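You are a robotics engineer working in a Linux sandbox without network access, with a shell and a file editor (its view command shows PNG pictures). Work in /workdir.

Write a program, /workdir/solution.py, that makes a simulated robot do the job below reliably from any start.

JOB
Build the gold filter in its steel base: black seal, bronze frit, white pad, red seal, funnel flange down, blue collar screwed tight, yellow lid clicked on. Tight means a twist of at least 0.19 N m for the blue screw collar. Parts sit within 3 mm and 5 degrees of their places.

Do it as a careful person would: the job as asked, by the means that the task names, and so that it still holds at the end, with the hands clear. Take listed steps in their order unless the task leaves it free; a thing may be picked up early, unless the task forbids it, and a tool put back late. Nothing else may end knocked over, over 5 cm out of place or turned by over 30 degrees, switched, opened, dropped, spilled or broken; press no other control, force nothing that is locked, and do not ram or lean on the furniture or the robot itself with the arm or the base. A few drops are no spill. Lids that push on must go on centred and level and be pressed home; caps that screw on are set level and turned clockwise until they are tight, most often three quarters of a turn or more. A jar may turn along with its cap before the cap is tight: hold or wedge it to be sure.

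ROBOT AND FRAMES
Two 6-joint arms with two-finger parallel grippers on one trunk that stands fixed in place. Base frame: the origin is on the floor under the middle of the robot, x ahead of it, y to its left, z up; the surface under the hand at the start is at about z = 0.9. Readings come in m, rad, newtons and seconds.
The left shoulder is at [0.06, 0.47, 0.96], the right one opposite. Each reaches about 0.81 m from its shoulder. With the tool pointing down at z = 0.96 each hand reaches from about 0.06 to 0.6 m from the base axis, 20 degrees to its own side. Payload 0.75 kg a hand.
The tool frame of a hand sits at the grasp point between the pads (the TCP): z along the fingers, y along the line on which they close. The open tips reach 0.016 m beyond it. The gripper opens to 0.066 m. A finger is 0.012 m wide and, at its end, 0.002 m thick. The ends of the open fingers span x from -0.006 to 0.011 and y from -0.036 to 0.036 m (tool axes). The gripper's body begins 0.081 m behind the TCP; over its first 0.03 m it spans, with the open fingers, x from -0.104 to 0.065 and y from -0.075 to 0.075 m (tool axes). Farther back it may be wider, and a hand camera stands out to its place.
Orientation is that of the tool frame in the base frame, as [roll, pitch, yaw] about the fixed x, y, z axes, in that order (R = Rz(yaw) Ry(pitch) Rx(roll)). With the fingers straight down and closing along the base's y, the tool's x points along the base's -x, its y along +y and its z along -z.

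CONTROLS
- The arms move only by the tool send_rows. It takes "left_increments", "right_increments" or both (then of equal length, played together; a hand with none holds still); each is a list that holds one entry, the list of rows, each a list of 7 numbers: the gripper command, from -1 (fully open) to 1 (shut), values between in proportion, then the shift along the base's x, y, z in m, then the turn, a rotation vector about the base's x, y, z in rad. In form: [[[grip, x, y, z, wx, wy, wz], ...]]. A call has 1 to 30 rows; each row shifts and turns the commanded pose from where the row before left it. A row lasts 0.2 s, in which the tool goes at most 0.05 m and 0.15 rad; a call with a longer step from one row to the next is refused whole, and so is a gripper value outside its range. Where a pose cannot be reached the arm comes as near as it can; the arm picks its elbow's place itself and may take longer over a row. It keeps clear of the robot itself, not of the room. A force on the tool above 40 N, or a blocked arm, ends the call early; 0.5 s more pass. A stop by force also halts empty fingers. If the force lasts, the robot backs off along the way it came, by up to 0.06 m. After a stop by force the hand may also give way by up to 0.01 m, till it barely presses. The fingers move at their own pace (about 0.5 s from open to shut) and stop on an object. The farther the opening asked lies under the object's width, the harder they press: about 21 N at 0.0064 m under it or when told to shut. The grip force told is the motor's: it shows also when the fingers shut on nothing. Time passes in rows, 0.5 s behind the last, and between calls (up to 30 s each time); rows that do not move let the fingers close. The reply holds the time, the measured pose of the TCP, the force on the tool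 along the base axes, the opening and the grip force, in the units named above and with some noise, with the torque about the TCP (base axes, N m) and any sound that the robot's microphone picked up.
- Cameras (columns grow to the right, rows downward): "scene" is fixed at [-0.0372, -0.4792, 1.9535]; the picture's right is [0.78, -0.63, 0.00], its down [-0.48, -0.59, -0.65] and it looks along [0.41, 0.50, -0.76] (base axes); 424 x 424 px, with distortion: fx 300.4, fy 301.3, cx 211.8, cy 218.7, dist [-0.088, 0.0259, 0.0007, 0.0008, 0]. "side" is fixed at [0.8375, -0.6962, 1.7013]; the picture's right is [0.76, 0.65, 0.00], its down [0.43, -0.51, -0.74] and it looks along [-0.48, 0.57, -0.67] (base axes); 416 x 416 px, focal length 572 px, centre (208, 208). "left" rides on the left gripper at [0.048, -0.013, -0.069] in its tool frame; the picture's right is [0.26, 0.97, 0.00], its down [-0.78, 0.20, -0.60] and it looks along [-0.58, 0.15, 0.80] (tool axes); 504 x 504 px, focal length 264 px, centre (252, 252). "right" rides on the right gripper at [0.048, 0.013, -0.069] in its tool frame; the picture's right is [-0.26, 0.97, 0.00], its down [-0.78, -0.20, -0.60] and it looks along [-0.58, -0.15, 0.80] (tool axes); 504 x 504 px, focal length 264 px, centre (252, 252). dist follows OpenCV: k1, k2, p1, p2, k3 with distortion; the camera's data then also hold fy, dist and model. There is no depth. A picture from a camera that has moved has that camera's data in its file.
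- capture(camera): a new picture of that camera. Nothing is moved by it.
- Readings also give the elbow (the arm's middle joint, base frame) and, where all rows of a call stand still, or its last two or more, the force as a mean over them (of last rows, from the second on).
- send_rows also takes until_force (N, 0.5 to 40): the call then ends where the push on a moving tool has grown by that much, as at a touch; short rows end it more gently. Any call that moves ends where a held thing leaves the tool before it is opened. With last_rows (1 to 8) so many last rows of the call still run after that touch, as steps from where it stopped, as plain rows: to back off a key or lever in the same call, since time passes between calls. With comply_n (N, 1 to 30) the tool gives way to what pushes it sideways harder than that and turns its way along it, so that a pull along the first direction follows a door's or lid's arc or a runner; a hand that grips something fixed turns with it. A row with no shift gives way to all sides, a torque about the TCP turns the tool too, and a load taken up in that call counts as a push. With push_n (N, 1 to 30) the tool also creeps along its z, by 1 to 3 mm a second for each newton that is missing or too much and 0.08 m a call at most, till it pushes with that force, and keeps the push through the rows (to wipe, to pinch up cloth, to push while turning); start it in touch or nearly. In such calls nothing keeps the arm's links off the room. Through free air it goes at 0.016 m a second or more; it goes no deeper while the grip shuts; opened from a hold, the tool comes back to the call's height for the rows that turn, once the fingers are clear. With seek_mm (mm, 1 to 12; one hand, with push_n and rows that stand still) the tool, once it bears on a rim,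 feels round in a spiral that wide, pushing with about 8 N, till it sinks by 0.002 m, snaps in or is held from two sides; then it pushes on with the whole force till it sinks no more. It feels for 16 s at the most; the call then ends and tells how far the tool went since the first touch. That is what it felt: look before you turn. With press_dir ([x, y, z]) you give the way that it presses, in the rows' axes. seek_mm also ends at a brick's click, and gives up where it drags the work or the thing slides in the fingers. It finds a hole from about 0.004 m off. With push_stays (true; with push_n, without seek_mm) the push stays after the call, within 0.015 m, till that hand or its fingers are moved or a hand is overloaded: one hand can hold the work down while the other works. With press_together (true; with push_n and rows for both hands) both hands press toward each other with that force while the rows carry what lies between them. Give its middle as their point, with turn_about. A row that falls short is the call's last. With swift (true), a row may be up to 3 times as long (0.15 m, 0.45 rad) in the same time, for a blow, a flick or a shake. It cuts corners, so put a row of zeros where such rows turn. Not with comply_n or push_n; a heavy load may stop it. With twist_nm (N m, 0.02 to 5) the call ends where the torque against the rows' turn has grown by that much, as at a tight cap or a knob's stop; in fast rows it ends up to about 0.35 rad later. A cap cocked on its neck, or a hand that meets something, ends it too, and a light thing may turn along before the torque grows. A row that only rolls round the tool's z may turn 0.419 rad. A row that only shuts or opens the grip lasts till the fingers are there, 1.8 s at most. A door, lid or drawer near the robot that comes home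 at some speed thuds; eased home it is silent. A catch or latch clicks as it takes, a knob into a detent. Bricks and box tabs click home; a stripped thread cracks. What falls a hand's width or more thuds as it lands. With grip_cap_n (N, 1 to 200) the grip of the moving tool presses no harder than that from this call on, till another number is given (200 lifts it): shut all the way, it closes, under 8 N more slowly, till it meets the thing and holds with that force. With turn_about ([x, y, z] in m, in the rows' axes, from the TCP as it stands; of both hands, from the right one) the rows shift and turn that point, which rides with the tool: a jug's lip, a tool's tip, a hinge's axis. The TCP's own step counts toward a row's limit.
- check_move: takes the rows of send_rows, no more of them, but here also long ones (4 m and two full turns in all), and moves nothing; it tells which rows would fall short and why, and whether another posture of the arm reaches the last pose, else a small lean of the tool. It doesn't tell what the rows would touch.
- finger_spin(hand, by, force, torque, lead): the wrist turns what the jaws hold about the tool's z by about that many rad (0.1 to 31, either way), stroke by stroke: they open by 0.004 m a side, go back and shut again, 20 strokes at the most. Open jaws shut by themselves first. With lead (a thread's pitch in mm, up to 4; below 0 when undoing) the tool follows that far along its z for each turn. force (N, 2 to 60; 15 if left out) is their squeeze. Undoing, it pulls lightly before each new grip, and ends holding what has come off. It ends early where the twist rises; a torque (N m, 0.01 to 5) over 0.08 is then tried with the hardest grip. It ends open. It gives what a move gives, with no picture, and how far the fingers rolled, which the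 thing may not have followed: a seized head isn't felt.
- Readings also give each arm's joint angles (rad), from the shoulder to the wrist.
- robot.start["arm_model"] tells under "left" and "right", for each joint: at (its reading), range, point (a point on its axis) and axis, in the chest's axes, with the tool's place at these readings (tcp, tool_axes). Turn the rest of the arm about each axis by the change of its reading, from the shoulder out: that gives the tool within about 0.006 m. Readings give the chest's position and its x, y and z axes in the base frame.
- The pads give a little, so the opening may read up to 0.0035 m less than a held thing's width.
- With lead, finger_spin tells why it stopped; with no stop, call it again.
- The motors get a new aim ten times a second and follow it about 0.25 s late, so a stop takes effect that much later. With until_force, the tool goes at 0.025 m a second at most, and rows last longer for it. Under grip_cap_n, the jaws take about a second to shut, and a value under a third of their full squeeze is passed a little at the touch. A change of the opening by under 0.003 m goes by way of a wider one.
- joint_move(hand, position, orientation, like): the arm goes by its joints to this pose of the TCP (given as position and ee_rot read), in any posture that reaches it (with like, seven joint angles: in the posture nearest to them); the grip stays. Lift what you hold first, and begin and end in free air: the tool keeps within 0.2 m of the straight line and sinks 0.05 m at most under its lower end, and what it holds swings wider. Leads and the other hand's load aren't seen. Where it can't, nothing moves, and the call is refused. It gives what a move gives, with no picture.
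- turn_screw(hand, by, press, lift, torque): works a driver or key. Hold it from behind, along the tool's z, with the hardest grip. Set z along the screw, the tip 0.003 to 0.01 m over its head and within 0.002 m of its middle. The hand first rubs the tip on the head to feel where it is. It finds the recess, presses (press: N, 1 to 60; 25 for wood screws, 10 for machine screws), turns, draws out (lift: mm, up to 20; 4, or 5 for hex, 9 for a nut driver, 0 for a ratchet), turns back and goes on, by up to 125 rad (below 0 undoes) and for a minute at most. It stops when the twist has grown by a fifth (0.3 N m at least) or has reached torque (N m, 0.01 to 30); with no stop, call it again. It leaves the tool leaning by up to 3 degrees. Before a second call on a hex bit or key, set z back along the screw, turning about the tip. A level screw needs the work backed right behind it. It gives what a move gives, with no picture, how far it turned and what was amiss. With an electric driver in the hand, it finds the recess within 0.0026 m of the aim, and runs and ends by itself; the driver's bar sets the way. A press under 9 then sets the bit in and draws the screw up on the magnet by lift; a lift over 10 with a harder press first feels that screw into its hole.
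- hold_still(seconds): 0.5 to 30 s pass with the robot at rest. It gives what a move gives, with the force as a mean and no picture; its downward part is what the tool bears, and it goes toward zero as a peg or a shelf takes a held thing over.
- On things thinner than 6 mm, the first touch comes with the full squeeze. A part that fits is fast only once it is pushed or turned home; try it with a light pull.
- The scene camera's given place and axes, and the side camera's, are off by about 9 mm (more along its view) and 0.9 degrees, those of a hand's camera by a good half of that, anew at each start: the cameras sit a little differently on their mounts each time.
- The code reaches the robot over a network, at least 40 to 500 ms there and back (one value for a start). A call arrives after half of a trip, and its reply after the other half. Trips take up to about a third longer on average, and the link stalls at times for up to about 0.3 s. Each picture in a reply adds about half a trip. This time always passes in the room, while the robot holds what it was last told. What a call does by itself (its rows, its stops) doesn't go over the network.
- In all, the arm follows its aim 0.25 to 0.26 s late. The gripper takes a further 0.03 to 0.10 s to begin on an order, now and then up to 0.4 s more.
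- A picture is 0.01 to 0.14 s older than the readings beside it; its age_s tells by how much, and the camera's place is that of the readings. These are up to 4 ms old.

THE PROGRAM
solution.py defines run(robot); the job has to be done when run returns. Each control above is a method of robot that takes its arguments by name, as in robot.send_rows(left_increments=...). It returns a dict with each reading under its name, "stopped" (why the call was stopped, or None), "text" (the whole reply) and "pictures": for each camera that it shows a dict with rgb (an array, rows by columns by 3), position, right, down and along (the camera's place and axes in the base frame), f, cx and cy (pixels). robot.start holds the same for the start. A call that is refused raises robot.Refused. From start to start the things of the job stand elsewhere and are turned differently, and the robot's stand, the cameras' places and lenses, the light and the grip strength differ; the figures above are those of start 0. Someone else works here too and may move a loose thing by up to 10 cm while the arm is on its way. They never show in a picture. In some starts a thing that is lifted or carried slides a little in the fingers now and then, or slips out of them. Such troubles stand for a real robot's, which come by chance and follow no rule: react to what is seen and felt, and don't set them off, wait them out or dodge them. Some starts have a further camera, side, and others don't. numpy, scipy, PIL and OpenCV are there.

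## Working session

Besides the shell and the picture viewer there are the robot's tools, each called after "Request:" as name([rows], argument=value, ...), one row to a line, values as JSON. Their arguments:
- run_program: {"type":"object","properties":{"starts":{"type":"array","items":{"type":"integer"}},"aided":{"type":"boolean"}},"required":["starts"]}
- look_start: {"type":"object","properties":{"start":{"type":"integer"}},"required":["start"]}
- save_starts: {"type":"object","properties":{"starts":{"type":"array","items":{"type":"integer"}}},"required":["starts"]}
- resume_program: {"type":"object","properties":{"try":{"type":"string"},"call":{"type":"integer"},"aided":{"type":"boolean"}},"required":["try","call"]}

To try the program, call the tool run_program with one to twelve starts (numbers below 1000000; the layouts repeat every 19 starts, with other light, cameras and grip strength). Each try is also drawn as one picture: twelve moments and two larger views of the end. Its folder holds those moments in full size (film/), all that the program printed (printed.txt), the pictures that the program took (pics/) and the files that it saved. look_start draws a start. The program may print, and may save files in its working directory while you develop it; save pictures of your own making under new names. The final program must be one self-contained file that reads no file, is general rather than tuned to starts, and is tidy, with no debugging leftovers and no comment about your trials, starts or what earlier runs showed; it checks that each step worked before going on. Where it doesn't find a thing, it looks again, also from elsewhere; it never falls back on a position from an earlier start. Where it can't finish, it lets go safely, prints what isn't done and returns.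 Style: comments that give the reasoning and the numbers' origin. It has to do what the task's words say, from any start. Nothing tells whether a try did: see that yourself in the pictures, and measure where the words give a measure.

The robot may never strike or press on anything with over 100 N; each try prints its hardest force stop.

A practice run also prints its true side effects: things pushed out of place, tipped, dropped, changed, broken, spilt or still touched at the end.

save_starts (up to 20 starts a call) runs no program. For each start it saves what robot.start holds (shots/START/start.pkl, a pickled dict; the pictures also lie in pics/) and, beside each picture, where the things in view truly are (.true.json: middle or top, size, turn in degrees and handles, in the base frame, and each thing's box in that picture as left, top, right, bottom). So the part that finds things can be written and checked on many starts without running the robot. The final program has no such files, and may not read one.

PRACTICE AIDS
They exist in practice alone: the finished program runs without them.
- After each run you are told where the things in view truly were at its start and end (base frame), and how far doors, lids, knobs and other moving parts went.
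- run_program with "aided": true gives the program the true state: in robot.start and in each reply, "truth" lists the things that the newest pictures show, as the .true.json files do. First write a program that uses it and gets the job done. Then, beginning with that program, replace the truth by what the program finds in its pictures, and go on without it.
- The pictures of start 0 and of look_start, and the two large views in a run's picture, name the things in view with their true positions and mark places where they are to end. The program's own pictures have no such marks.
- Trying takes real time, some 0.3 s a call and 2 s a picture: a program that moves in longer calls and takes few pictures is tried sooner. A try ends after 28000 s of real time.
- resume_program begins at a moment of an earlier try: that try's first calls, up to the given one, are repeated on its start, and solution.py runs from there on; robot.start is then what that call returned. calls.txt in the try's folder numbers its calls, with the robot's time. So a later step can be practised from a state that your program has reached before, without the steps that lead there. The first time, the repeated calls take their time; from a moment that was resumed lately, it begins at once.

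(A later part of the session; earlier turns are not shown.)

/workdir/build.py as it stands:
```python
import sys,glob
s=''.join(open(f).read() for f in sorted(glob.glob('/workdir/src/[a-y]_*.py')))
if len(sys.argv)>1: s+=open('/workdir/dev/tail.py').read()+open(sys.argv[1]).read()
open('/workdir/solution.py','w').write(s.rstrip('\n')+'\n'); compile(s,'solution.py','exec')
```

```bash
cd /workdir && cat src/g_steps.py
```

```text
# ---------------------------------------------------------------- the steps

# Heights of each part's underside over the bench when it is in place. The four discs make a stack of 12 mm
# on the well's floor; the funnel's spigot stands on that; the collar's ledge closes on the flange.
SEATS = dict(zip(DISCS, WELL_FLOOR + np.cumsum([0] + [SHAPES[name].height for name in DISCS])))
SEATS.update({"funnel": 56 * MM, "collar": 50 * MM, "lid": 108 * MM})
FUNNEL_TOP = 116 * MM
LEDGE = 16 * MM                  # from the collar's underside up to its ledge
COLLAR_LEAN = 5 * DEG            # at 8 degrees the ledge, 4 mm thick, would wedge on the tube
READS_HIGH = 1.2 * MM            # from above, the base's rounded edges make it seem this much lower than it is
THREAD_TOP = 54 * MM             # where the collar rests before it is turned
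THREAD = 720 * DEG               # two turns of 2 mm from there to its seat; the twist builds up over the last 25 degrees
TIGHT = 0.19                     # N m, from the task
TWIST_FRICTION = 0.11            # N m: about the most that the wrist reads while the collar turns freely

# The lowest height to which the hand brings each part, and the height that the part has to get over first.
WAYS_IN = {name: (RIM, RIM + 4 * MM) for name in DISCS}
WAYS_IN.update({"funnel": (SEATS["funnel"], RIM), "collar": (THREAD_TOP, FUNNEL_TOP), "lid": (SEATS["lid"], FUNNEL_TOP)})


class Job(Handler):
    """The seven parts, in their order. Each is picked, set on the base, and then checked and made fast."""

    def __init__(self, robot):
        super().__init__(robot)
        self.funnel = self.things["funnel"]
        self.turned = 0.0                # how far the collar has been screwed on

    def over_base(self, thing):
        """The part's place in the frame of the base, and its tilt against it."""
        place, axes = thing.pose()
        return (place - self.base.place) @ self.base.axes, angle(axes[:, 2], self.base.axes[:, 2])

    def height(self, thing):
        return self.over_base(thing)[0][2]

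    def look_at_work(self, but=None):
        """Tracks the base, the tall parts on it and the part in the hand."""
        standing = [thing for thing in self.assembly() if thing.name not in DISCS and thing is not but]
        if not any(self.look(*standing, in_view=0.12)):
            self.world.doubt(self.base, 6 * MM, 0, 0)
            fit = max((self.measure(thing) for thing in standing), key=lambda fit: fit.merit(in_view=0.12))
            # From some sides steel shows faint edges: a poor fit counts if this wider search leads to the same place,
            # or if so much of the outline is in view that it cannot be chance.
            if fit.merit(in_view=0.12) < (0.43 if flat(fit.correction) < 2 * MM else 0.65 - 0.15 * fit.in_view):
                self.base.lose()
                raise Setback("the base is not where it was")
            self.world.accept(self.arm, self.picture, fit)
        if self.held():
            self.check_hold(self.held())

    def carry(self, thing, heights):
        """Brings the held part over the base, to the upper of these heights. Returns the hand's heading."""
        self.call(thing.holder)
        heading = self.heading_at_base(self.arm, thing, self.tilt, heights)[1]
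        if heading is None:
            raise Setback("this grip does not reach the base")
        axes = self.level_axes(thing, heading)
        # A tilted hand's camera looks ahead, so the hand stops short at first to have the base in view.
        above = self.base.pose((0, 0, heights[1] + 0.02))[0] - axes @ thing.place - axes[:, 2] * (0.07, 0.07, 0)
        self.travel(above, axes, above[2])
        self.world.doubt(self.base, 1 * MM, 0.2 * MM, 0.1 * DEG)
        self.look_at_work()
        self.hover(thing, heading, self.base, heights[1] - 3 * MM, 3 * MM, 5 * MM)
        return heading

    def hover(self, thing, heading, guide, height, sideways, upright, lean=0.0):
        """Holds the part at this height on the axis of the guide (base or funnel), as checked in a picture.

        A lean lowers the side that is nearer to the arm.
        """
        def target():
            return guide.pose((0, 0, height - (0 if guide is self.base else self.height(guide))))[0]

        for _ in range(5):
            axes = self.level_axes(thing, heading) @ rot([0, -lean, 0])
            self.arm.settle(target(), axes, thing.place, 0.8 * sideways, 0.8 * upright)
            self.look_at_work()
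            miss = target() - thing.pose()[0]
            if flat(miss) < sideways and abs(miss[2]) < upright:
                return

    def sink(self, thing, goal):
        """Lowers the held part past this height. Where it catches, it feels for the way under a light push."""
        self.arm.shift(UP * (goal - 2 * MM - self.height(thing)), pace=0.003)
        for options in (None, {}, {"seek_mm": 2.5}, {"seek_mm": 4}):
            if options is not None:
                self.arm.press(8 if options else 5, 5, **options)
            self.world.doubt(thing, 0.3 * MM, 0.5 * MM, 1 * DEG)
            self.look_at_work()
            if self.height(thing) < goal:
                return True
        return False

    def expect(self, thing, height, looseness=1):
        """Takes a part to be on the base at this height. The doubts are those of its play there, times the looseness."""
        doubts = looseness * np.array([0.7 * MM, 1.5 * MM, 1.5 * DEG])
        self.world.put(thing, *self.base.pose((0, 0, height)), *doubts, self.base)

    def let_go(self, thing, height):
        self.arm.set_grip(OPEN)
        self.expect(thing, height)

    def stand_back(self):
        """Takes the open hand up and back, so that its camera has the whole work in view."""
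        place, axes = self.arm.pose()
        if place[2] < self.cruise() + 0.03:
            stops = [self.raised(place + step, axes, 0, 0.25) for step in (UP * 0.015, (UP - axes[:, 2]) * 0.025)]
            self.through([(stop, axes) for stop in stops], 0.01)

    def inspect(self, thing, heights):
        """Finds a tall part on the base, near one of these heights. Returns its height and whether it is true."""
        def merit(guess):
            self.expect(thing, *guess)
            return self.measure(thing).merit(in_view=0.2) - 0.015 * guess[1]

        for _ in range(3):
            self.stand_back()
            self.look_at_work(but=thing)
            self.expect(thing, *max([(height, looseness) for height in heights for looseness in (1, 4)], key=merit))
            # Halfway between the support of a part that is there and of the base's own edges.
            if self.track(thing, in_view=0.2, support=0.58 if thing.shape.clear else 0.72):
                place, tilt = self.over_base(thing)
                return place[2] - READS_HIGH, flat(place) < 2.5 * MM and tilt < 4 * DEG
        thing.lose()
        raise Setback("it is not on the base")

    def take_off(self, thing, why):
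        """Counts a part that sits badly as loose, so that it is picked from where it is and set on anew."""
        self.world.put(thing, *thing.pose(), 1 * MM, 2 * MM, 4 * DEG)
        raise Setback(why)

    def reach_over(self, point):
        """Brings the fingertips 30 mm over a point of the base's frame. Returns their lowest point and the hand's axes."""
        places = [self.base.pose(point + UP * over)[0] for over in (0, 0.03)]
        for arm in self.arms_by_readiness():
            for tilt in TILTS:
                tips = TIP_CORNER if tilt > 5 * DEG else TIP_MIDDLE
                heading = self.best_heading(arm, places, tilt, tips, self.assembly())[1]
                if heading is not None:
                    axes = tool_axes(heading, tilt)
                    self.call(arm)
                    self.travel(places[1] - axes @ tips, axes, 0)
                    return tips, axes
        raise Setback("the base is out of reach")

    def poke(self, point, force, drag=None):
        """Presses the shut fingertips down at a point of the base's frame, and may drag them on from there."""
        tips, axes = self.reach_over(point)
        arm = self.arm
        self.look_at_work()
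        arm.set_grip(SHUT, grip_cap_n=200)
        arm.settle(self.base.pose(point + UP * 0.012)[0], axes, tips, 1 * MM, 3 * MM)
        arm.go(self.base.pose(point + UP * 0.002)[0], axes, tips, pace=0.003)
        arm.press(force, 10)
        place = arm.pose(tips)[0]
        if drag is not None and place[2] > self.base.pose((0, 0, RIM - 3 * MM))[0][2]:
            arm.go(place + drag, axes, tips, pace=0.002, **pushing(4))
        arm.shift(UP * 0.03, pace=0.01)
        arm.set_grip(OPEN)

    # -- discs

    def set_disc(self, thing, heading):
        """The fingers do not fit into the well beside a disc, so it is let go just over the rim."""
        corners = np.vstack([finger_points([TIP_NEAR, TIP_FAR], side, self.arm.opening) for side in (1, -1)])
        overhang = max(0, -((corners - thing.place) @ thing.axes[:, 2]).min())
        self.hover(thing, heading, self.base, RIM + overhang + 2.5 * MM, 0.9 * MM, 1.8 * MM)
        self.let_go(thing, SEATS[thing.name])

    def lie_of(self, thing):
        """The best fit of a disc in the well, lying flat or leaning on the rim; None if it is not there.

        It cannot jam farther down, for even its diagonal is shorter than the well is wide.
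        """
        seat, radius = SEATS[thing.name], thing.shape.radius
        poses = [(0, UP * seat, np.eye(3))]
        for turn in np.arange(0, 360, 30) * DEG:
            for overhang in np.array([0, 3, 8]) * MM:
                side = rot(UP * turn)[:, 0]
                axes = rot(np.cross(side, UP) * np.arcsin((RIM - seat) / (2 * radius - overhang)))
                poses.append((0.05, side * 20 * MM + UP * RIM - axes @ side * (radius - overhang), axes))
        walls = [(self.base.shape, *self.base.pose())]
        doubt = np.diag(np.repeat([0.8 * MM, 2 * DEG], [3, 2]) ** 2)
        # Bare steel may mirror something dark, so the black seal has to show its edges as well as its colour.
        best = (0.5 if thing.name == "black seal" else 0, None)
        for handicap, place, axes in poses:
            place, axes = self.base.pose(place)[0], self.base.axes @ axes
            colour = face_colour(self.picture, thing.shape, place, axes, walls)
            # The well's shade may darken the disc.
            if colour is not None and any(in_range(colour - self.arm.bench + (shade, 0, 0), thing.shape) for shade in (0, 0.5)):
                fit = Fit(self.picture, thing.shape.sunk, place, axes, doubt, np.zeros(5), walls, 1)
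                best = max(best, (fit.support - 0.03 * fit.surprise - handicap, fit), key=lambda item: item[0])
        return best[1]

    def secure_disc(self, thing):
        """A leaning disc is pressed down at its high edge, and drawn off the rim."""
        unseen = 0
        for force in (6, 8, 10, 12, 12, 12):
            self.stand_back()
            self.look_at_work()
            fit = self.lie_of(thing)
            if fit is None:
                unseen += 1
                if unseen == 2:
                    thing.lose()
                    raise Setback("it is not in the well")
                continue
            normal = fit.axes[:, 2] @ self.base.axes
            if angle(normal, UP) < 4.5 * DEG:
                return
            uphill = unit(UP - normal * normal[2])
            top = (fit.place - self.base.place) @ self.base.axes + normal * thing.shape.height
            self.poke(top + uphill * 16 * MM, force, drag=unit(uphill * (1, 1, 0)) * -15 * MM)
        print(f"{thing.name}: may still lean a little; the funnel's seat will tell")

    # -- funnel

    def set_funnel(self, thing, heading):
        for _ in range(3):
            self.hover(thing, heading, self.base, RIM + 5 * MM, 0.9 * MM, 2 * MM)
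            if self.sink(thing, RIM - 1 * MM):
                self.arm.press(6, 5)
                self.let_go(thing, SEATS["funnel"])
                return
        raise Setback("it does not go into the well")

    def secure_funnel(self, thing):
        height, true = self.inspect(thing, [SEATS["funnel"], RIM])
        # On the rim, or on a disc that is askew, it would stand 4 mm high.
        if height > SEATS["funnel"] + 2.2 * MM or not true:
            self.take_off(thing, "it does not stand in the well")

    # -- collar

    def thread_on(self, collar, heading):
        """Brings the collar's ledge over the funnel's top. Returns whether it got past.

        The skirt has 3.7 mm of play round the tube, but the ledge only 0.5 mm, and feeling for the way
        would drag the loose funnel along. So the collar leans: its low side passes the tube with room
        to spare, and is drawn up against it on the way down, which leaves all the play to the high side.
        """
        self.hover(collar, heading, self.funnel, FUNNEL_TOP - LEDGE + 6 * MM, 0.8 * MM, 2 * MM, COLLAR_LEAN)
        top, outward = self.funnel.pose((0, 0, self.funnel.shape.height))[0], rot(UP * heading)[:, 0]
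        ledge = collar.place + collar.axes[:, 2] * LEDGE
        leaning, level = self.arm.pose()[1], self.level_axes(collar, heading)
        self.through([(top + (outward * out - UP * down) * MM, axes, ledge)
                      for out, down, axes in ((-1.5, 2, leaning), (1.5, 6, leaning), (0.5, 11, level))], 0.002)
        self.world.doubt(self.funnel, 0.4 * MM, 0, 1 * DEG)
        self.look_at_work()
        return self.height(collar) < FUNNEL_TOP - LEDGE - 1.5 * MM

    def set_collar(self, thing, heading):
        self.hover(thing, heading, self.funnel, FUNNEL_TOP + 7 * MM, 1.5 * MM, 3 * MM, COLLAR_LEAN)
        if not any(self.thread_on(thing, heading) for _ in range(8)):
            raise Setback("it does not go over the funnel")
        # The tube guides it over the neck better than the soft arm does.
        self.hover(thing, heading, self.base, RIM + 4 * MM, 1 * MM, 3 * MM)
        self.let_go(thing, THREAD_TOP)

    def stroke_range(self, centre, point):
        """The arm and the least tilt with which a hand can swing widely round the collar, and the ends of that swing."""
        for tilt in TILTS:
            for arm in self.arms_by_readiness():
                middle = arm.heading(centre)
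                for half in np.array([45, 40, 35, 30]) * DEG:
                    if all(np.isfinite(self.strain(arm, [centre], tool_axes(middle + end, tilt), point, self.assembly()))
                           for end in (half, -half)):
                        return arm, tilt, middle + half, middle - half
        raise Trouble("the collar is out of reach for turning")

    def facing(self):
        """The hand's heading, from its closing line."""
        across = self.arm.pose()[1][:, 1]
        return np.arctan2(-across[0], across[1])

    def arc(self, turn, centre, point, step, start=None):
        """Joint readings that turn the hand about the base's axis, with a point of the tool at this centre."""
        path = [self.arm.joints if start is None else start]
        axes = self.arm.true(path[0])[1]
        for share in np.linspace(0, 1, int(abs(turn) / step) + 2)[1:]:
            path += self.arm.line(centre, rot(self.base.axes[:, 2] * turn * share) @ axes, point, start=path[-1])[-1:]
        return path[1:]

    def grip_collar(self, collar, axes):
        """Comes down round the collar from just over it, and takes it with the hardest grip: it must not slide."""
        arm = self.arm
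        height, width, point, _ = GRIPS["collar"]
        self.look_at_work()
        centre = self.base.pose((0, 0, self.height(collar) + height))[0]
        arm.settle(centre + UP * 0.02, axes, point, 2 * MM, 5 * MM)
        arm.go(centre, axes, point, pace=0.008)
        arm.settle(centre, axes, point, 1 * MM, 2.5 * MM)
        arm.set_grip(SHUT, grip_cap_n=200)
        if not arm.holds(width):
            raise Setback("the fingers missed it")

    def stroke(self, last, twists):
        """Turns the collar clockwise up to the hand's last heading, and notes the twist near the thread's end.

        A push of 5 N starts the thread, and lets the base's friction hold 0.5 N m instead of 0.3.
        """
        arm, point = self.arm, GRIPS["collar"][2]
        free = THREAD - 50 * DEG - self.turned
        while not tight(twists) and self.facing() > last + 5 * DEG:
            before, centre = self.facing(), arm.pose(point)[0]
            if free > 10 * DEG:
                arm.follow(self.arc(-min(free, before - last), centre, point, 0.1), twist_nm=0.3, **pushing(5))
                free = 0
            else:
                arm.send(arm.rows([arm.joints] + self.arc(-6 * DEG, centre, point, 2.1 * DEG)), **pushing(5))
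                twists.append(arm.reply[arm.side + "_moment"][2])
            self.turned += before - self.facing()

    def secure_collar(self, collar):
        height, _, point, _ = GRIPS["collar"]
        resting = THREAD_TOP - (THREAD_TOP - SEATS["collar"]) * min(self.turned / THREAD, 1)
        if self.inspect(collar, [resting, RIM, FUNNEL_TOP - LEDGE, FUNNEL_TOP])[0] > RIM + 5 * MM:
            self.take_off(collar, "it is stuck on the funnel")
        centre = collar.pose((0, 0, height))[0]
        arm, tilt, first, last = self.stroke_range(centre, point)
        axes = tool_axes(first, tilt)
        self.call(arm)
        self.travel(centre - axes @ point, axes, centre[2] + 0.06)
        twists = []
        while True:
            self.grip_collar(collar, axes)
            self.stroke(last, twists)
            arm.set_grip(OPEN)
            self.world.doubt(self.base, 2 * MM, 0.1 * MM, 0.1 * DEG)
            self.world.doubt(collar, 0.3 * MM, 2 * MM, 1 * DEG)
            if tight(twists) or self.turned > THREAD + 120 * DEG:
                break
            # The hand turns back above the collar, where its fingers are 13 mm clear of the tube.
            centre = arm.pose(point)[0] + UP * 0.022
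            lift = arm.line(centre, arm.pose()[1], point, pace=0.012)
            arm.follow(lift + self.arc(first - self.facing(), centre, point, 0.1, lift[-1]))
        height, true = self.inspect(collar, [SEATS["collar"], THREAD_TOP, RIM])
        if not (tight(twists) and true and height < SEATS["collar"] + 2.5 * MM):
            # The count of turns is no longer to be trusted: from here on, feel for the end all the way.
            self.turned = THREAD - 50 * DEG
            raise Setback("it is not screwed home")
        print(f"collar: turned by {self.turned / DEG:.0f} degrees, twist {max(twists):.2f} N m")

    # -- lid

    def clicked(self):
        """Whether the lid was last heard to click on rather than to pop off."""
        heard = " ".join(self.heard)
        return max(heard.rfind("snap"), heard.rfind("click")) > heard.rfind("pop")

    def set_lid(self, thing, heading):
        self.heard.clear()
        for _ in range(3):
            self.hover(thing, heading, self.funnel, FUNNEL_TOP + 5 * MM, 0.7 * MM, 2 * MM)
            if self.sink(thing, FUNNEL_TOP - 2 * MM):
                # It clicks at 10 to 20 N. The pads bear 15 N at most without sliding; the fingertips can do the rest.
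                self.arm.press(12)
                self.let_go(thing, SEATS["lid"])
                return
        raise Setback("it does not go onto the funnel")

    def secure_lid(self, thing):
        """The last millimetre does not show, so the lid is always pressed home, and harder if no click is heard."""
        heights = [SEATS["lid"], FUNNEL_TOP - 4 * MM, FUNNEL_TOP]
        height = self.inspect(thing, heights)[0]
        for force in (20, 26):
            if flat(self.over_base(thing)[0]) > 4 * MM and not self.clicked():
                self.take_off(thing, "it lies off the funnel's middle")
            self.poke(UP * (height + thing.shape.height), force)
            height = self.inspect(thing, heights)[0]
            if self.clicked():
                return
        # With one side caught on the funnel's rim it stands 4 mm high; that shows better from above than its tilt.
        if height > SEATS["lid"] + 2.5 * MM:
            self.take_off(thing, "it does not click on")

    # -- all of it

    def recover(self, thing):
        """Frees the hand after a setback, unless it is only the base that has to be looked for."""
        if thing.holder is not self.arm:
            self.arm.set_grip(OPEN)
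        elif self.arm.width is None:
            self.arm.set_grip(OPEN)
            thing.lose()
        elif flat(self.over_base(thing)[0]) < 0.01 and self.height(thing) < WAYS_IN[thing.name][1] - 4 * MM:
            self.let_go(thing, SEATS[thing.name])
        elif self.base.known:
            self.put_back(thing)
            thing.lose()

    def locate(self, thing):
        """Looks for the base and for a part, if they are lost. A part that is not on the bench may be on the base."""
        if not self.base.known and not self.find_again(self.base):
            raise Setback("the base is not to be seen")
        if not thing.known and not self.find_again(thing):
            self.expect(thing, SEATS[thing.name])
            self.reach_over(UP * (WAYS_IN[thing.name][1] - 0.01))

    def install(self, thing):
        set_on, secure = {"funnel": (self.set_funnel, self.secure_funnel), "collar": (self.set_collar, self.secure_collar),
                          "lid": (self.set_lid, self.secure_lid)}.get(thing.name, (self.set_disc, self.secure_disc))
        lowest, entry = WAYS_IN[thing.name]
        heights = (lowest, entry + 0.02)
        for attempt in range(8):
            try:
                if attempt:
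                    self.recover(thing)
                self.locate(thing)
                if thing.holder is None:
                    self.pick(thing, heights)
                if thing.holder is not self.base:
                    set_on(thing, self.carry(thing, heights))
                secure(thing)
                return
            except Setback as setback:
                print(f"{thing.name}: {setback}; trying again")
        raise Trouble(f"the {thing.name} could not be put in place")

    def finish(self):
        """Sets down what a hand still holds, and takes the hands clear."""
        for thing in self.things.values():
            if thing.holder in self.arms and thing.holder.width is not None:
                self.call(thing.holder)
                self.put_back(thing)
        self.arm.set_grip(OPEN)
        self.park()


def tight(twists):
    """The joints stick and slip, so one high reading proves little: it takes three, or two if one is twice the need."""
    firm = [twist for twist in twists if twist > TIGHT + TWIST_FRICTION]
    return len(firm) >= 3 or (len(firm) == 2 and max(firm) > 2 * TIGHT + TWIST_FRICTION)


def run(robot):
    job = Job(robot)
    waiting = list(SEATS)
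    try:
        job.survey()
        while waiting:
            job.install(job.things[waiting[0]])
            waiting.pop(0)
    except Exception as trouble:         # whatever it was, the hands still have to let go and get clear
        print(f"Stopped: {trouble}. Not done: {', '.join(waiting)}.")
    try:
        job.finish()
    except (Trouble, Setback) as trouble:
        print(f"The hand could not be parked: {trouble}.")
```

```bash
cd /workdir && cat dev/tail.py dev/all.py; ls runs | tail -12; ls runs/043_start67; du -sh runs; df -h /workdir | tail -1
```

```text
# ================================================================ development harness
import pickle as _pk, os as _os, sys as _sys, time as _time, traceback as _tb
np.set_printoptions(precision=3, suppress=True, linewidth=200)
TN={"base":"steel filter base","black seal":"black seal","bronze frit":"bronze frit","white pad":"white filter pad","red seal":"red seal","funnel":"clear filter funnel","collar":"blue screw collar","lid":"yellow funnel lid"}
_DETAIL=[]
def detail(*a): _DETAIL.append(' '.join(map(str,a)))
_print=print
def print(*a,**k):
    detail(*a); _print(*a,**k)
class Proxy:
    def __init__(s, robot, first=0):
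        s.robot, s.start, s.n, s.log, s.truth, s.clock = robot, robot.start, first, [], {}, 0; s.Refused = robot.Refused
    def __getattr__(s, name):
        def f(**k):
            r = getattr(s.robot, name)(**k); s.n += 1
            if r.get('truth'): s.truth = {t['name']: t for t in r['truth']}
            if name != 'capture':
                s.clock = r.get('clock')
                s.log.append((s.n, name, k, {a: b for a, b in r.items() if a not in ('pictures', 'truth')}))
                L = r['text'].split('\n'); i = max(j for j, l in enumerate(L) if l.startswith('chest axes'))
                side = 'left' if 'left_increments' in k else 'right'
                detail('   [%d]' % s.n, name, side[0], len(k.get(side + '_increments', [[]])[0]), {a: b for a, b in k.items() if 'incr' not in a and a not in ('press_dir', 'turn_about')} or '', 'p', r[side + '_position'], 'F', r[side + '_wrist_force'], 'Mz', r[side + '_moment'][2], 'w', r[side + '_gripper_width'], *L[i + 1:])
            return r
        return f
def snapshot(job):
    w = job.world
    return dict(P=w.P.copy(), working=job.arm and job.arm.side,
        arms={a.side: {k: (list(v) if isinstance(v, list) else v) for k, v in vars(a).items() if k not in ('robot',)} | {'reply': None} for a in job.arms},
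        things={n: {k: (v.copy() if isinstance(v, np.ndarray) else v) for k, v in vars(t).items() if k not in ('shape',)} | dict(holder=None if t.holder is None else getattr(t.holder, 'side', 'base')) for n, t in w.things.items()},
        extra={k: v for k, v in vars(job).items() if (isinstance(v, (int, float, str, bool, dict, set)) or k in ('source', 'post')) and k != 'things'})
def restore(job, s):
    job.world.P = s['P'].copy(); A = {a.side: a for a in job.arms}; A['base'] = job.base; A[None] = None
    job.arm = A[s['working']]; vars(job).update(s['extra'])
    for k, v in s['arms'].items(): vars(A[k]).update(v)
    job.left.heard = job.right.heard = job.heard
    for n, t in s['things'].items(): vars(job.things[n]).update(t, holder=A[t['holder']])
def true_place(truth, name):
    t = truth.get(TN[name])
    if not t: return None
    c = np.array(t['centre'], float)
    if name == 'base': y = np.radians(t['yaw']); c[:2] -= 0.011 * np.array([-np.sin(y), np.cos(y)])
    return c
def harness(robot, cls, resume=None):
    px = Proxy(robot)
    if resume:
        ck = _pk.load(open('/workdir/runs/' + resume[0] + '/marks.pkl', 'rb')); start0 = ck['start']; m = ck[resume[1]]
        px.start = start0; job = cls(px); restore(job, m['state']); px.n = m['n']; job.kw = m['kw']
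    else: start0 = robot.start; job = cls(px)
    marks = {'start': start0}; looks = []
    def mark(name, **kw):
        while name in marks: name += '+'
        marks[name] = dict(n=px.n, state=snapshot(job), kw=kw); detail('MARK', repr(name), 'call', px.n, 't', px.clock, kw)
    job.mark = mark
    W = job.world; prep, meas = W.prepare, W.measure
    def prepare(arm, p):
        looks.append(dict(n=px.n, side=arm.side, jpg=cv2.imencode('.png', p.raw['rgb'])[1], cam={k: p.raw[k] for k in ('f', 'cx', 'cy')}, joints=p.joints, opening=p.opening, state=snapshot(job), fits=[], truth=px.truth))
        prep(arm, p)
    def measure(arm, p, thing, *a, **k):
        f = meas(arm, p, thing, *a, **k)
        if k.get('tilts') is not None and len(k['tilts']) == 1 and 'hint' not in k: return f
        if f.in_view > 0:
            L = Outline(p, W.laden(thing), f.place, f.axes, W.others(thing))
            looks[-1]['fits'].append(dict(name=thing.name, pixels=L.pixels, groups=L.groups, support=f.support, in_view=f.in_view, surprise=f.surprise, corr=f.correction, place=f.place, axes=f.axes, eye=p.eye, cam=p.axes))
        extra = ''
        if thing.holder is not None and job.base.known:
            o, t = job.over_base(thing); extra = 'over %s %.1f' % ((o * 1000).round(1), t / DEG)
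        t = px.truth.get(TN[thing.name]); b = true_place(px.truth, 'base')
        if t and thing.holder is not None and b is not None: extra += ' TRUE %s tilt %s' % (((true_place(px.truth, thing.name) - b + UP * (0.03 - thing.shape.height / 2)) * 1000).round(0), t['tilt'])
        elif t: extra += ' TRUE %s yaw %s tilt %s' % (t['centre'], t['yaw'], t['tilt'])
        detail('  [%d] L%d %s %-11s view %.2f sup %.2f surp %.1f' % (px.n, len(looks) - 1, arm.side[0], thing.name, f.in_view, f.support, f.surprise), (f.correction[:3] * 1000).round(1), (f.correction[3:] / DEG).round(1), extra)
        return f
    W.prepare, W.measure = prepare, measure
    init = Picture.__init__
    def pinit(s, data, *a): init(s, data, *a); s.raw = data
    Picture.__init__ = pinit
    def wrap(name, before=None, after=None):
        fn = getattr(job, name)
        def g(*a, **k):
            if before: before(*a)
            r = fn(*a, **k)
            if after: after(r, *a)
            return r
        setattr(job, name, g)
    wrap('install', lambda t: mark(t.name))
    wrap('carry', lambda t, *a: mark('carry ' + t.name), lambda r, t, *a: mark('above ' + t.name, heading=r))
    for n in ('disc', 'funnel', 'collar', 'lid'): wrap('secure_' + n, lambda t: mark('secure ' + t.name))
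    wrap('recover', lambda t: mark('recover ' + t.name))
    wrap('stroke', None, lambda r, last, tw: detail('STROKE', round(job.turned / DEG), tw))
    def well(r, t):
        looks[-1]['well'] = t.name; tt = px.truth.get(TN[t.name]); b = true_place(px.truth, 'base')
        lean = r and round(angle(r.axes[:, 2], job.base.axes[:, 2]) / DEG, 1)
        (detail if r is not None and lean < 3 and not (tt and tt['tilt'] > 2) else print)('WELL', t.name, 'L%d' % (len(looks) - 1), lean, r and round(r.support, 2), tt and b is not None and ('TRUE', ((true_place(px.truth, t.name) - b + UP * (0.03 - t.shape.height / 2)) * 1000).round(0), tt['tilt']))
    wrap('lie_of', None, well)
    was = {}
    def slid(r, t):
        d = (t.place - was['p']) * 1000; a = angle(t.axes[:, 2], was['a']) / DEG
        if (np.linalg.norm(d) > 2.5 or a > 6) and was['sd'] < 0.9: print('SLID', t.name, 'call', px.n, d.round(1), round(a))
    wrap('check_hold', lambda t: was.update(p=t.place.copy(), a=t.axes[:, 2].copy(), sd=np.sqrt(job.world.P[t.index[0], t.index[0]]) * 1000), slid)
    wrap('plan', None, lambda r, t, *a: detail('PLAN', t.name, r[0].side, 'tilt', round(r[1] / DEG), 'heading', round(r[2] / DEG)))
    wrap('let_go', lambda t, *a: detail('LET GO', t.name, (job.over_base(t)[0] * 1000).round(1), round(job.over_base(t)[1] / DEG, 1)))
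    def finish():
        Picture.__init__ = init
        _pk.dump(marks, open('marks.pkl', 'wb')); _pk.dump(dict(looks=looks, calls=px.log, start=start0), open('log.pkl', 'wb'))
        open('detail.txt', 'w').write('\n'.join(_DETAIL) + '\n')
    return job, px, finish
def guarded(robot, body, resume=None):
    job, px, finish = harness(robot, Job, resume); t = _time.process_time()
    try: body(job, px)
    except Exception: print(_tb.format_exc()[-700:])
    finally: print('cpu %.0f' % (_time.process_time() - t)); finish()
def rest(job, first):
    names = list(SEATS)
    for n in names[names.index(first):]: job.install(job.things[n])
    job.finish()
_run = run
def run(robot):
    def body(job, px):
        cls = globals()['Job']; globals()['Job'] = lambda r: job
        def logged(fn):
            def g(*a):
                try: return fn(*a)
                except (Trouble, Setback): raise
                except Exception: print(_tb.format_exc()[-900:]); raise
            return g
        job.install, job.survey = logged(job.install), logged(job.survey)
        try: _run(px)
        finally: globals()['Job'] = cls
    guarded(robot, body)
041_start86
041_start87
041_start88
042_start83
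043_start29
043_start47
043_start67
043_start68
043_start80
043_start82
043_start83
043_start84
calls.txt
detail.txt
film
film.png
log.pkl
marks.pkl
pics
printed.txt
solution.py
8.1G	runs
/dev/vda        252G  9.8G   72G  13% /
```

```bash
cd /workdir && cp -r src /tmp/src_044 && python build.py && wc -l solution.py && grep -n "pickle\|open(" solution.py
```

```text
1762 solution.py
```

Request:
run_program(starts=[100,101,102,103,104,105,106,107], aided=false)

```text
start 100: the program ran to its end; ended at 544 s after 341 calls; force stops 0; side effects: none; picture: runs/044_start100/film.png
truly, at the start (base frame, m): steel filter base middle [0.315, -0.187, 0.93], turned -15.0 degrees; black seal middle [0.364, -0.017, 0.916], turned -92.0 degrees; bronze frit middle [0.436, -0.02, 0.917], turned -92.0 degrees; white filter pad middle [0.366, 0.055, 0.916], turned -92.0 degrees; red seal middle [0.438, 0.052, 0.916], turned -92.0 degrees; clear filter funnel middle [0.339, -0.356, 0.93], turned 140.0 degrees; blue screw collar middle [0.466, -0.164, 0.91], turned -68.0 degrees; yellow funnel lid middle [0.471, -0.274, 0.906], turned -20.0 degrees; disc rest middle [0.401, 0.017, 0.907], turned -92.0 degrees; hood light switch middle [0.459, 0.2, 1.3], turned to 14.0 degrees (shut -14.0, open 14.0); waste bottle cap middle [0.665, -0.035, 1.064], turned -90.0 degrees; waste bottle middle [0.665, -0.035, 0.986], turned -90.0 degrees; wash bottle middle [0.676, 0.075, 1.005], turned -30.0 degrees; memory module middle [0.612, -0.395, 0.905], turned -85.0 degrees; short stir bar middle [0.674, -0.185, 0.908], turned -82.0 degrees
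truly, at the end (base frame, m): steel filter base middle [0.319, -0.185, 0.93], turned -21.0 degrees; black seal middle [0.315, -0.196, 0.945], turned -105.0 degrees; bronze frit middle [0.315, -0.196, 0.949], turned -100.0 degrees; white filter pad middle [0.315, -0.196, 0.952], turned -111.0 degrees; red seal middle [0.314, -0.196, 0.955], turned -105.0 degrees; clear filter funnel middle [0.315, -0.195, 0.986], turned 171.0 degrees; blue screw collar middle [0.315, -0.196, 0.96], turned -79.0 degrees; yellow funnel lid middle [0.315, -0.195, 1.014], turned 1.0 degrees; hood light switch middle [0.459, 0.2, 1.3], turned to 14.0 degrees (shut -14.0, open 14.0); memory module middle [0.612, -0.395, 0.905], turned -85.0 degrees
truly, parts that move: hood light switch turns from -14 (shut) to 14 (open) degrees: 14 at the start, 14 to 14 on the way, 14 at the end; left waste cupboard door turns from 0 (shut) to 108 (open) degrees: 0 at the start, 0 to 0 on the way, 0 at the end
funnel: it is not where it was; trying again
collar: turned by 738 degrees, twist 0.68 N m

start 101: the program ran to its end; ended at 652 s after 456 calls; force stops 0; side effects: none; picture: runs/044_start101/film.png
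truly, at the start (base frame, m): steel filter base middle [0.424, 0.023, 0.93], turned -84.0 degrees; black seal middle [0.482, 0.146, 0.916], turned -71.0 degrees; bronze frit middle [0.55, 0.17, 0.917], turned -71.0 degrees; white filter pad middle [0.458, 0.214, 0.916], turned -71.0 degrees; red seal middle [0.526, 0.238, 0.916], turned -71.0 degrees; clear filter funnel middle [0.442, -0.142, 0.93], turned 82.0 degrees; blue screw collar middle [0.54, -0.14, 0.91], turned -132.0 degrees; yellow funnel lid middle [0.393, -0.267, 0.906], turned 52.0 degrees; disc rest middle [0.504, 0.192, 0.907], turned -71.0 degrees; hood light switch middle [0.559, 0.35, 1.3], turned to 14.0 degrees (shut -14.0, open 14.0)
truly, at the end (base frame, m): steel filter base middle [0.421, 0.025, 0.93], turned -88.0 degrees; white filter pad middle [0.41, 0.025, 0.952], turned -93.0 degrees; red seal middle [0.411, 0.025, 0.955], turned -131.0 degrees; clear filter funnel middle [0.41, 0.025, 0.986], turned 91.0 degrees; blue screw collar middle [0.41, 0.025, 0.96], turned -131.0 degrees; yellow funnel lid middle [0.41, 0.025, 1.014], turned 73.0 degrees; hood light switch middle [0.559, 0.35, 1.3], turned to 14.0 degrees (shut -14.0, open 14.0); disc rest middle [0.505, 0.192, 0.907], turned -71.0 degrees; steel thumb nut middle [0.43, -0.748, 0.982], turned -90.0 degrees
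truly, parts that move: hood light switch turns from -14 (shut) to 14 (open) degrees: 14 at the start, 14 to 14 on the way, 14 at the end; left waste cupboard door turns from 0 (shut) to 108 (open) degrees: 0 at the start, 0 to 0 on the way, 0 at the end; right waste cupboard door turns from 0 (shut) to 108 (open) degrees: 0 at the start, 0 to 0 on the way, 0 at the end
collar: turned by 744 degrees, twist 0.53 N m

start 102: the program ran to its end; ended at 747 s after 459 calls; force stops 0; side effects: none; picture: runs/044_start102/film.png
truly, at the start (base frame, m): steel filter base middle [0.437, -0.065, 0.93], turned 113.0 degrees; black seal middle [0.388, 0.127, 0.916], turned -88.0 degrees; bronze frit middle [0.46, 0.129, 0.917], turned -88.0 degrees; white filter pad middle [0.386, 0.199, 0.916], turned -88.0 degrees; red seal middle [0.458, 0.201, 0.916], turned -88.0 degrees; clear filter funnel middle [0.546, 0.146, 0.93], turned -91.0 degrees; blue screw collar middle [0.517, -0.246, 0.91], turned 58.0 degrees; yellow funnel lid middle [0.528, 0.055, 0.906], turned 75.0 degrees; disc rest middle [0.423, 0.164, 0.907], turned -88.0 degrees
truly, at the end (base frame, m): steel filter base middle [0.435, -0.068, 0.93], turned 101.0 degrees; white filter pad middle [0.446, -0.066, 0.952], turned -112.0 degrees; red seal middle [0.446, -0.066, 0.955], turned -118.0 degrees; clear filter funnel middle [0.446, -0.066, 0.986], turned -119.0 degrees; blue screw collar middle [0.446, -0.066, 0.96], turned 54.0 degrees; yellow funnel lid middle [0.446, -0.066, 1.014], turned 64.0 degrees; disc rest middle [0.424, 0.164, 0.907], turned -88.0 degrees
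truly, parts that move: left waste cupboard door turns from 0 (shut) to 108 (open) degrees: 0 at the start, 0 to 0 on the way, 0 at the end
collar: the right arm does not reach [ 0.448 -0.062  0.988]; trying again
collar: turned by 744 degrees, twist 0.73 N m

start 103: the program ran to its end; ended at 623 s after 393 calls; force stops 0; side effects: none; picture: runs/044_start103/film.png
truly, at the start (base frame, m): steel filter base middle [0.359, -0.029, 0.93], turned 107.0 degrees; black seal middle [0.346, 0.1, 0.916], turned -84.0 degrees; bronze frit middle [0.418, 0.108, 0.917], turned -84.0 degrees; white filter pad middle [0.339, 0.172, 0.916], turned -84.0 degrees; red seal middle [0.41, 0.179, 0.916], turned -84.0 degrees; clear filter funnel middle [0.323, -0.151, 0.93], turned -70.0 degrees; blue screw collar middle [0.497, -0.009, 0.91], turned -102.0 degrees; yellow funnel lid middle [0.36, -0.275, 0.906], turned -141.0 degrees; disc rest middle [0.378, 0.14, 0.907], turned -84.0 degrees; hood light switch middle [0.509, 0.3, 1.3], turned to 14.0 degrees (shut -14.0, open 14.0); waste bottle cap middle [0.715, 0.065, 1.064], turned -90.0 degrees
truly, at the end (base frame, m): steel filter base middle [0.355, -0.033, 0.93], turned 101.0 degrees; bronze frit middle [0.366, -0.031, 0.949], turned -109.0 degrees; white filter pad middle [0.367, -0.031, 0.952], turned -104.0 degrees; red seal middle [0.366, -0.031, 0.955], turned -110.0 degrees; clear filter funnel middle [0.366, -0.031, 0.986], turned -76.0 degrees; blue screw collar middle [0.366, -0.031, 0.96], turned -129.0 degrees; yellow funnel lid middle [0.366, -0.031, 1.014], turned -119.0 degrees; hood light switch middle [0.509, 0.3, 1.3], turned to 14.0 degrees (shut -14.0, open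 14.0); disc rest middle [0.379, 0.14, 0.907], turned -84.0 degrees
truly, parts that move: hood light switch turns from -14 (shut) to 14 (open) degrees: 14 at the start, 14 to 14 on the way, 14 at the end; left waste cupboard door turns from 0 (shut) to 108 (open) degrees: 0 at the start, 0 to 0 on the way, 0 at the end; right waste cupboard door turns from 0 (shut) to 108 (open) degrees: 0 at the start, 0 to 0 on the way, 0 at the end
funnel: it is not seen in the fingers; trying again
collar: turned by 733 degrees, twist 0.54 N m

start 104: the program ran to its end; ended at 653 s after 413 calls; force stops 0; side effects: none; picture: runs/044_start104/film.png
truly, at the start (base frame, m): steel filter base middle [0.477, 0.005, 0.93], turned 67.0 degrees; black seal middle [0.34, 0.201, 0.916], turned -117.0 degrees; bronze frit middle [0.404, 0.169, 0.917], turned -117.0 degrees; white filter pad middle [0.372, 0.266, 0.916], turned -117.0 degrees; red seal middle [0.436, 0.233, 0.916], turned -117.0 degrees; clear filter funnel middle [0.347, 0.076, 0.93], turned -80.0 degrees; blue screw collar middle [0.505, -0.125, 0.91], turned 103.0 degrees; yellow funnel lid middle [0.373, -0.154, 0.906], turned -64.0 degrees; disc rest middle [0.388, 0.217, 0.907], turned -117.0 degrees; hood light switch middle [0.509, 0.35, 1.3], turned to 14.0 degrees (shut -14.0, open 14.0); waste bottle cap middle [0.715, 0.115, 1.064], turned -90.0 degrees
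truly, at the end (base frame, m): steel filter base middle [0.475, 0.004, 0.93], turned 62.0 degrees; white filter pad middle [0.485, -0.001, 0.952], turned -137.0 degrees; red seal middle [0.485, -0.001, 0.955], turned -137.0 degrees; clear filter funnel middle [0.485, -0.001, 0.986], turned -101.0 degrees; blue screw collar middle [0.485, -0.001, 0.96], turned 92.0 degrees; yellow funnel lid middle [0.485, -0.001, 1.014], turned -60.0 degrees; hood light switch middle [0.509, 0.35, 1.3], turned to 14.0 degrees (shut -14.0, open 14.0); disc rest middle [0.388, 0.217, 0.907], turned -117.0 degrees
truly, parts that move: hood light switch turns from -14 (shut) to 14 (open) degrees: 14 at the start, 14 to 14 on the way, 14 at the end; left waste cupboard door turns from 0 (shut) to 108 (open) degrees: 0 at the start, 0 to 0 on the way, 0 at the end
collar: turned by 742 degrees, twist 0.50 N m

start 105: the program ran to its end; ended at 549 s after 370 calls; force stops 0; side effects: none; picture: runs/044_start105/film.png
truly, at the start (base frame, m): steel filter base middle [0.341, -0.081, 0.93], turned -80.0 degrees; black seal middle [0.365, 0.062, 0.916], turned -97.0 degrees; bronze frit middle [0.436, 0.053, 0.917], turned -97.0 degrees; white filter pad middle [0.374, 0.134, 0.916], turned -97.0 degrees; red seal middle [0.446, 0.124, 0.916], turned -97.0 degrees; clear filter funnel middle [0.281, -0.21, 0.93], turned -19.0 degrees; blue screw collar middle [0.312, -0.305, 0.91], turned 135.0 degrees; yellow funnel lid middle [0.41, -0.193, 0.906], turned -63.0 degrees; disc rest middle [0.405, 0.093, 0.907], turned -97.0 degrees; hood light switch middle [0.459, 0.25, 1.3], turned to 14.0 degrees (shut -14.0, open 14.0); waste bottle cap middle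 [0.665, 0.015, 1.064], turned -90.0 degrees; waste bottle middle [0.665, 0.015, 0.986], turned -90.0 degrees; wash bottle middle [0.676, 0.124, 1.005], turned -30.0 degrees; memory module middle [0.612, -0.345, 0.905], turned -85.0 degrees
truly, at the end (base frame, m): steel filter base middle [0.339, -0.083, 0.93], turned -86.0 degrees; bronze frit middle [0.328, -0.084, 0.949], turned -117.0 degrees; white filter pad middle [0.328, -0.083, 0.952], turned -119.0 degrees; red seal middle [0.329, -0.083, 0.955], turned -175.0 degrees; clear filter funnel middle [0.328, -0.083, 0.986], turned -21.0 degrees; blue screw collar middle [0.328, -0.083, 0.96], turned 150.0 degrees; yellow funnel lid middle [0.328, -0.083, 1.014], turned -46.0 degrees; hood light switch middle [0.459, 0.25, 1.3], turned to 14.0 degrees (shut -14.0, open 14.0); disc rest middle [0.406, 0.093, 0.907], turned -97.0 degrees; memory module middle [0.612, -0.345, 0.905], turned -85.0 degrees
truly, parts that move: hood light switch turns from -14 (shut) to 14 (open) degrees: 14 at the start, 14 to 14 on the way, 14 at the end; left waste cupboard door turns from 0 (shut) to 108 (open) degrees: 0 at the start, 0 to 0 on the way, 0 at the end
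collar: turned by 731 degrees, twist 0.48 N m

start 106: the program ran to its end; ended at 610 s after 415 calls; force stops 0; side effects: none; picture: runs/044_start106/film.png
truly, at the start (base frame, m): steel filter base middle [0.427, -0.023, 0.93], turned -87.0 degrees; black seal middle [0.404, 0.131, 0.916], turned -100.0 degrees; bronze frit middle [0.475, 0.118, 0.917], turned -100.0 degrees; white filter pad middle [0.417, 0.201, 0.916], turned -100.0 degrees; red seal middle [0.488, 0.189, 0.916], turned -100.0 degrees; clear filter funnel middle [0.407, -0.136, 0.93], turned -14.0 degrees; blue screw collar middle [0.517, -0.169, 0.91], turned -89.0 degrees; yellow funnel lid middle [0.417, -0.33, 0.906], turned 110.0 degrees; disc rest middle [0.446, 0.16, 0.907], turned -100.0 degrees; hood light switch middle [0.559, 0.3, 1.3], turned to 14.0 degrees (shut -14.0, open 14.0)
truly, at the end (base frame, m): steel filter base middle [0.423, -0.032, 0.93], turned -96.0 degrees; white filter pad middle [0.413, -0.031, 0.952], turned -127.0 degrees; red seal middle [0.412, -0.031, 0.955], turned -131.0 degrees; clear filter funnel middle [0.412, -0.031, 0.986], turned -15.0 degrees; blue screw collar middle [0.412, -0.031, 0.96], turned -85.0 degrees; yellow funnel lid middle [0.412, -0.031, 1.014], turned 138.0 degrees; hood light switch middle [0.559, 0.3, 1.3], turned to 14.0 degrees (shut -14.0, open 14.0); disc rest middle [0.447, 0.158, 0.907], turned -100.0 degrees
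truly, parts that move: hood light switch turns from -14 (shut) to 14 (open) degrees: 14 at the start, 14 to 14 on the way, 14 at the end; left waste cupboard door turns from 0 (shut) to 108 (open) degrees: 0 at the start, 0 to 0 on the way, 0 at the end
collar: turned by 730 degrees, twist 0.62 N m

start 107: the program ran to its end; ended at 684 s after 356 calls; force stops 0; side effects: none; picture: runs/044_start107/film.png
truly, at the start (base frame, m): steel filter base middle [0.346, -0.078, 0.93], turned -89.0 degrees; black seal middle [0.286, 0.114, 0.916], turned -121.0 degrees; bronze frit middle [0.347, 0.077, 0.917], turned -121.0 degrees; white filter pad middle [0.324, 0.176, 0.916], turned -121.0 degrees; red seal middle [0.385, 0.138, 0.916], turned -121.0 degrees; clear filter funnel middle [0.467, 0.078, 0.93], turned 81.0 degrees; blue screw collar middle [0.423, -0.202, 0.91], turned 124.0 degrees; yellow funnel lid middle [0.478, -0.109, 0.906], turned -3.0 degrees; disc rest middle [0.336, 0.126, 0.907], turned -121.0 degrees; hood light switch middle [0.459, 0.3, 1.3], turned to 14.0 degrees (shut -14.0, open 14.0); waste bottle cap middle [0.665, 0.065, 1.064], turned -90.0 degrees; waste bottle middle [0.665, 0.065, 0.986], turned -90.0 degrees; memory module middle [0.612, -0.295, 0.905], turned -85.0 degrees
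truly, at the end (base frame, m): steel filter base middle [0.345, -0.078, 0.93], turned -90.0 degrees; black seal middle [0.334, -0.077, 0.945], turned -113.0 degrees; white filter pad middle [0.335, -0.078, 0.952], turned -140.0 degrees; red seal middle [0.335, -0.077, 0.955], turned -142.0 degrees; clear filter funnel middle [0.334, -0.077, 0.986], turned 82.0 degrees; blue screw collar middle [0.334, -0.078, 0.96], turned 138.0 degrees; yellow funnel lid middle [0.334, -0.077, 1.014], turned 11.0 degrees; hood light switch middle [0.459, 0.3, 1.3], turned to 14.0 degrees (shut -14.0, open 14.0); disc rest middle [0.336, 0.125, 0.907], turned -121.0 degrees; memory module middle [0.612, -0.295, 0.905], turned -85.0 degrees
truly, parts that move: hood light switch turns from -14 (shut) to 14 (open) degrees: 14 at the start, 14 to 14 on the way, 14 at the end; left waste cupboard door turns from 0 (shut) to 108 (open) degrees: 0 at the start, 0 to 0 on the way, 0 at the end
funnel: it is not where it was; trying again
collar: turned by 719 degrees, twist 0.67 N m
```

```bash
cd /workdir && ls runs | tail -9 && diff -r src /tmp/src_044 && cmp solution.py runs/044_start100/solution.py && ls runs/044_start103 runs/044_start103/film && ls runs/044_start103/pics | wc -l && ls runs/044_start103/pics | head -8 && head -5 runs/044_start103/calls.txt
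```

```text
043_start84
044_start100
044_start101
044_start102
044_start103
044_start104
044_start105
044_start106
044_start107
runs/044_start103:
calls.txt
film
film.png
pics
printed.txt
solution.py

runs/044_start103/film:
00_0s.png
01_22s.png
02_56s.png
03_80s.png
04_115s.png
05_146s.png
06_205s.png
07_258s.png
08_358s.png
09_444s.png
10_580s.png
11_623s.png
210
000_left.json
000_left.png
000_right.json
000_right.png
000_scene.json
000_scene.png
000_side.json
000_side.png
1 2.3 s send_rows
2 3.8 s send_rows
3 6.0 s hold_still
4 6.3 s capture
5 11.7 s send_rows
```

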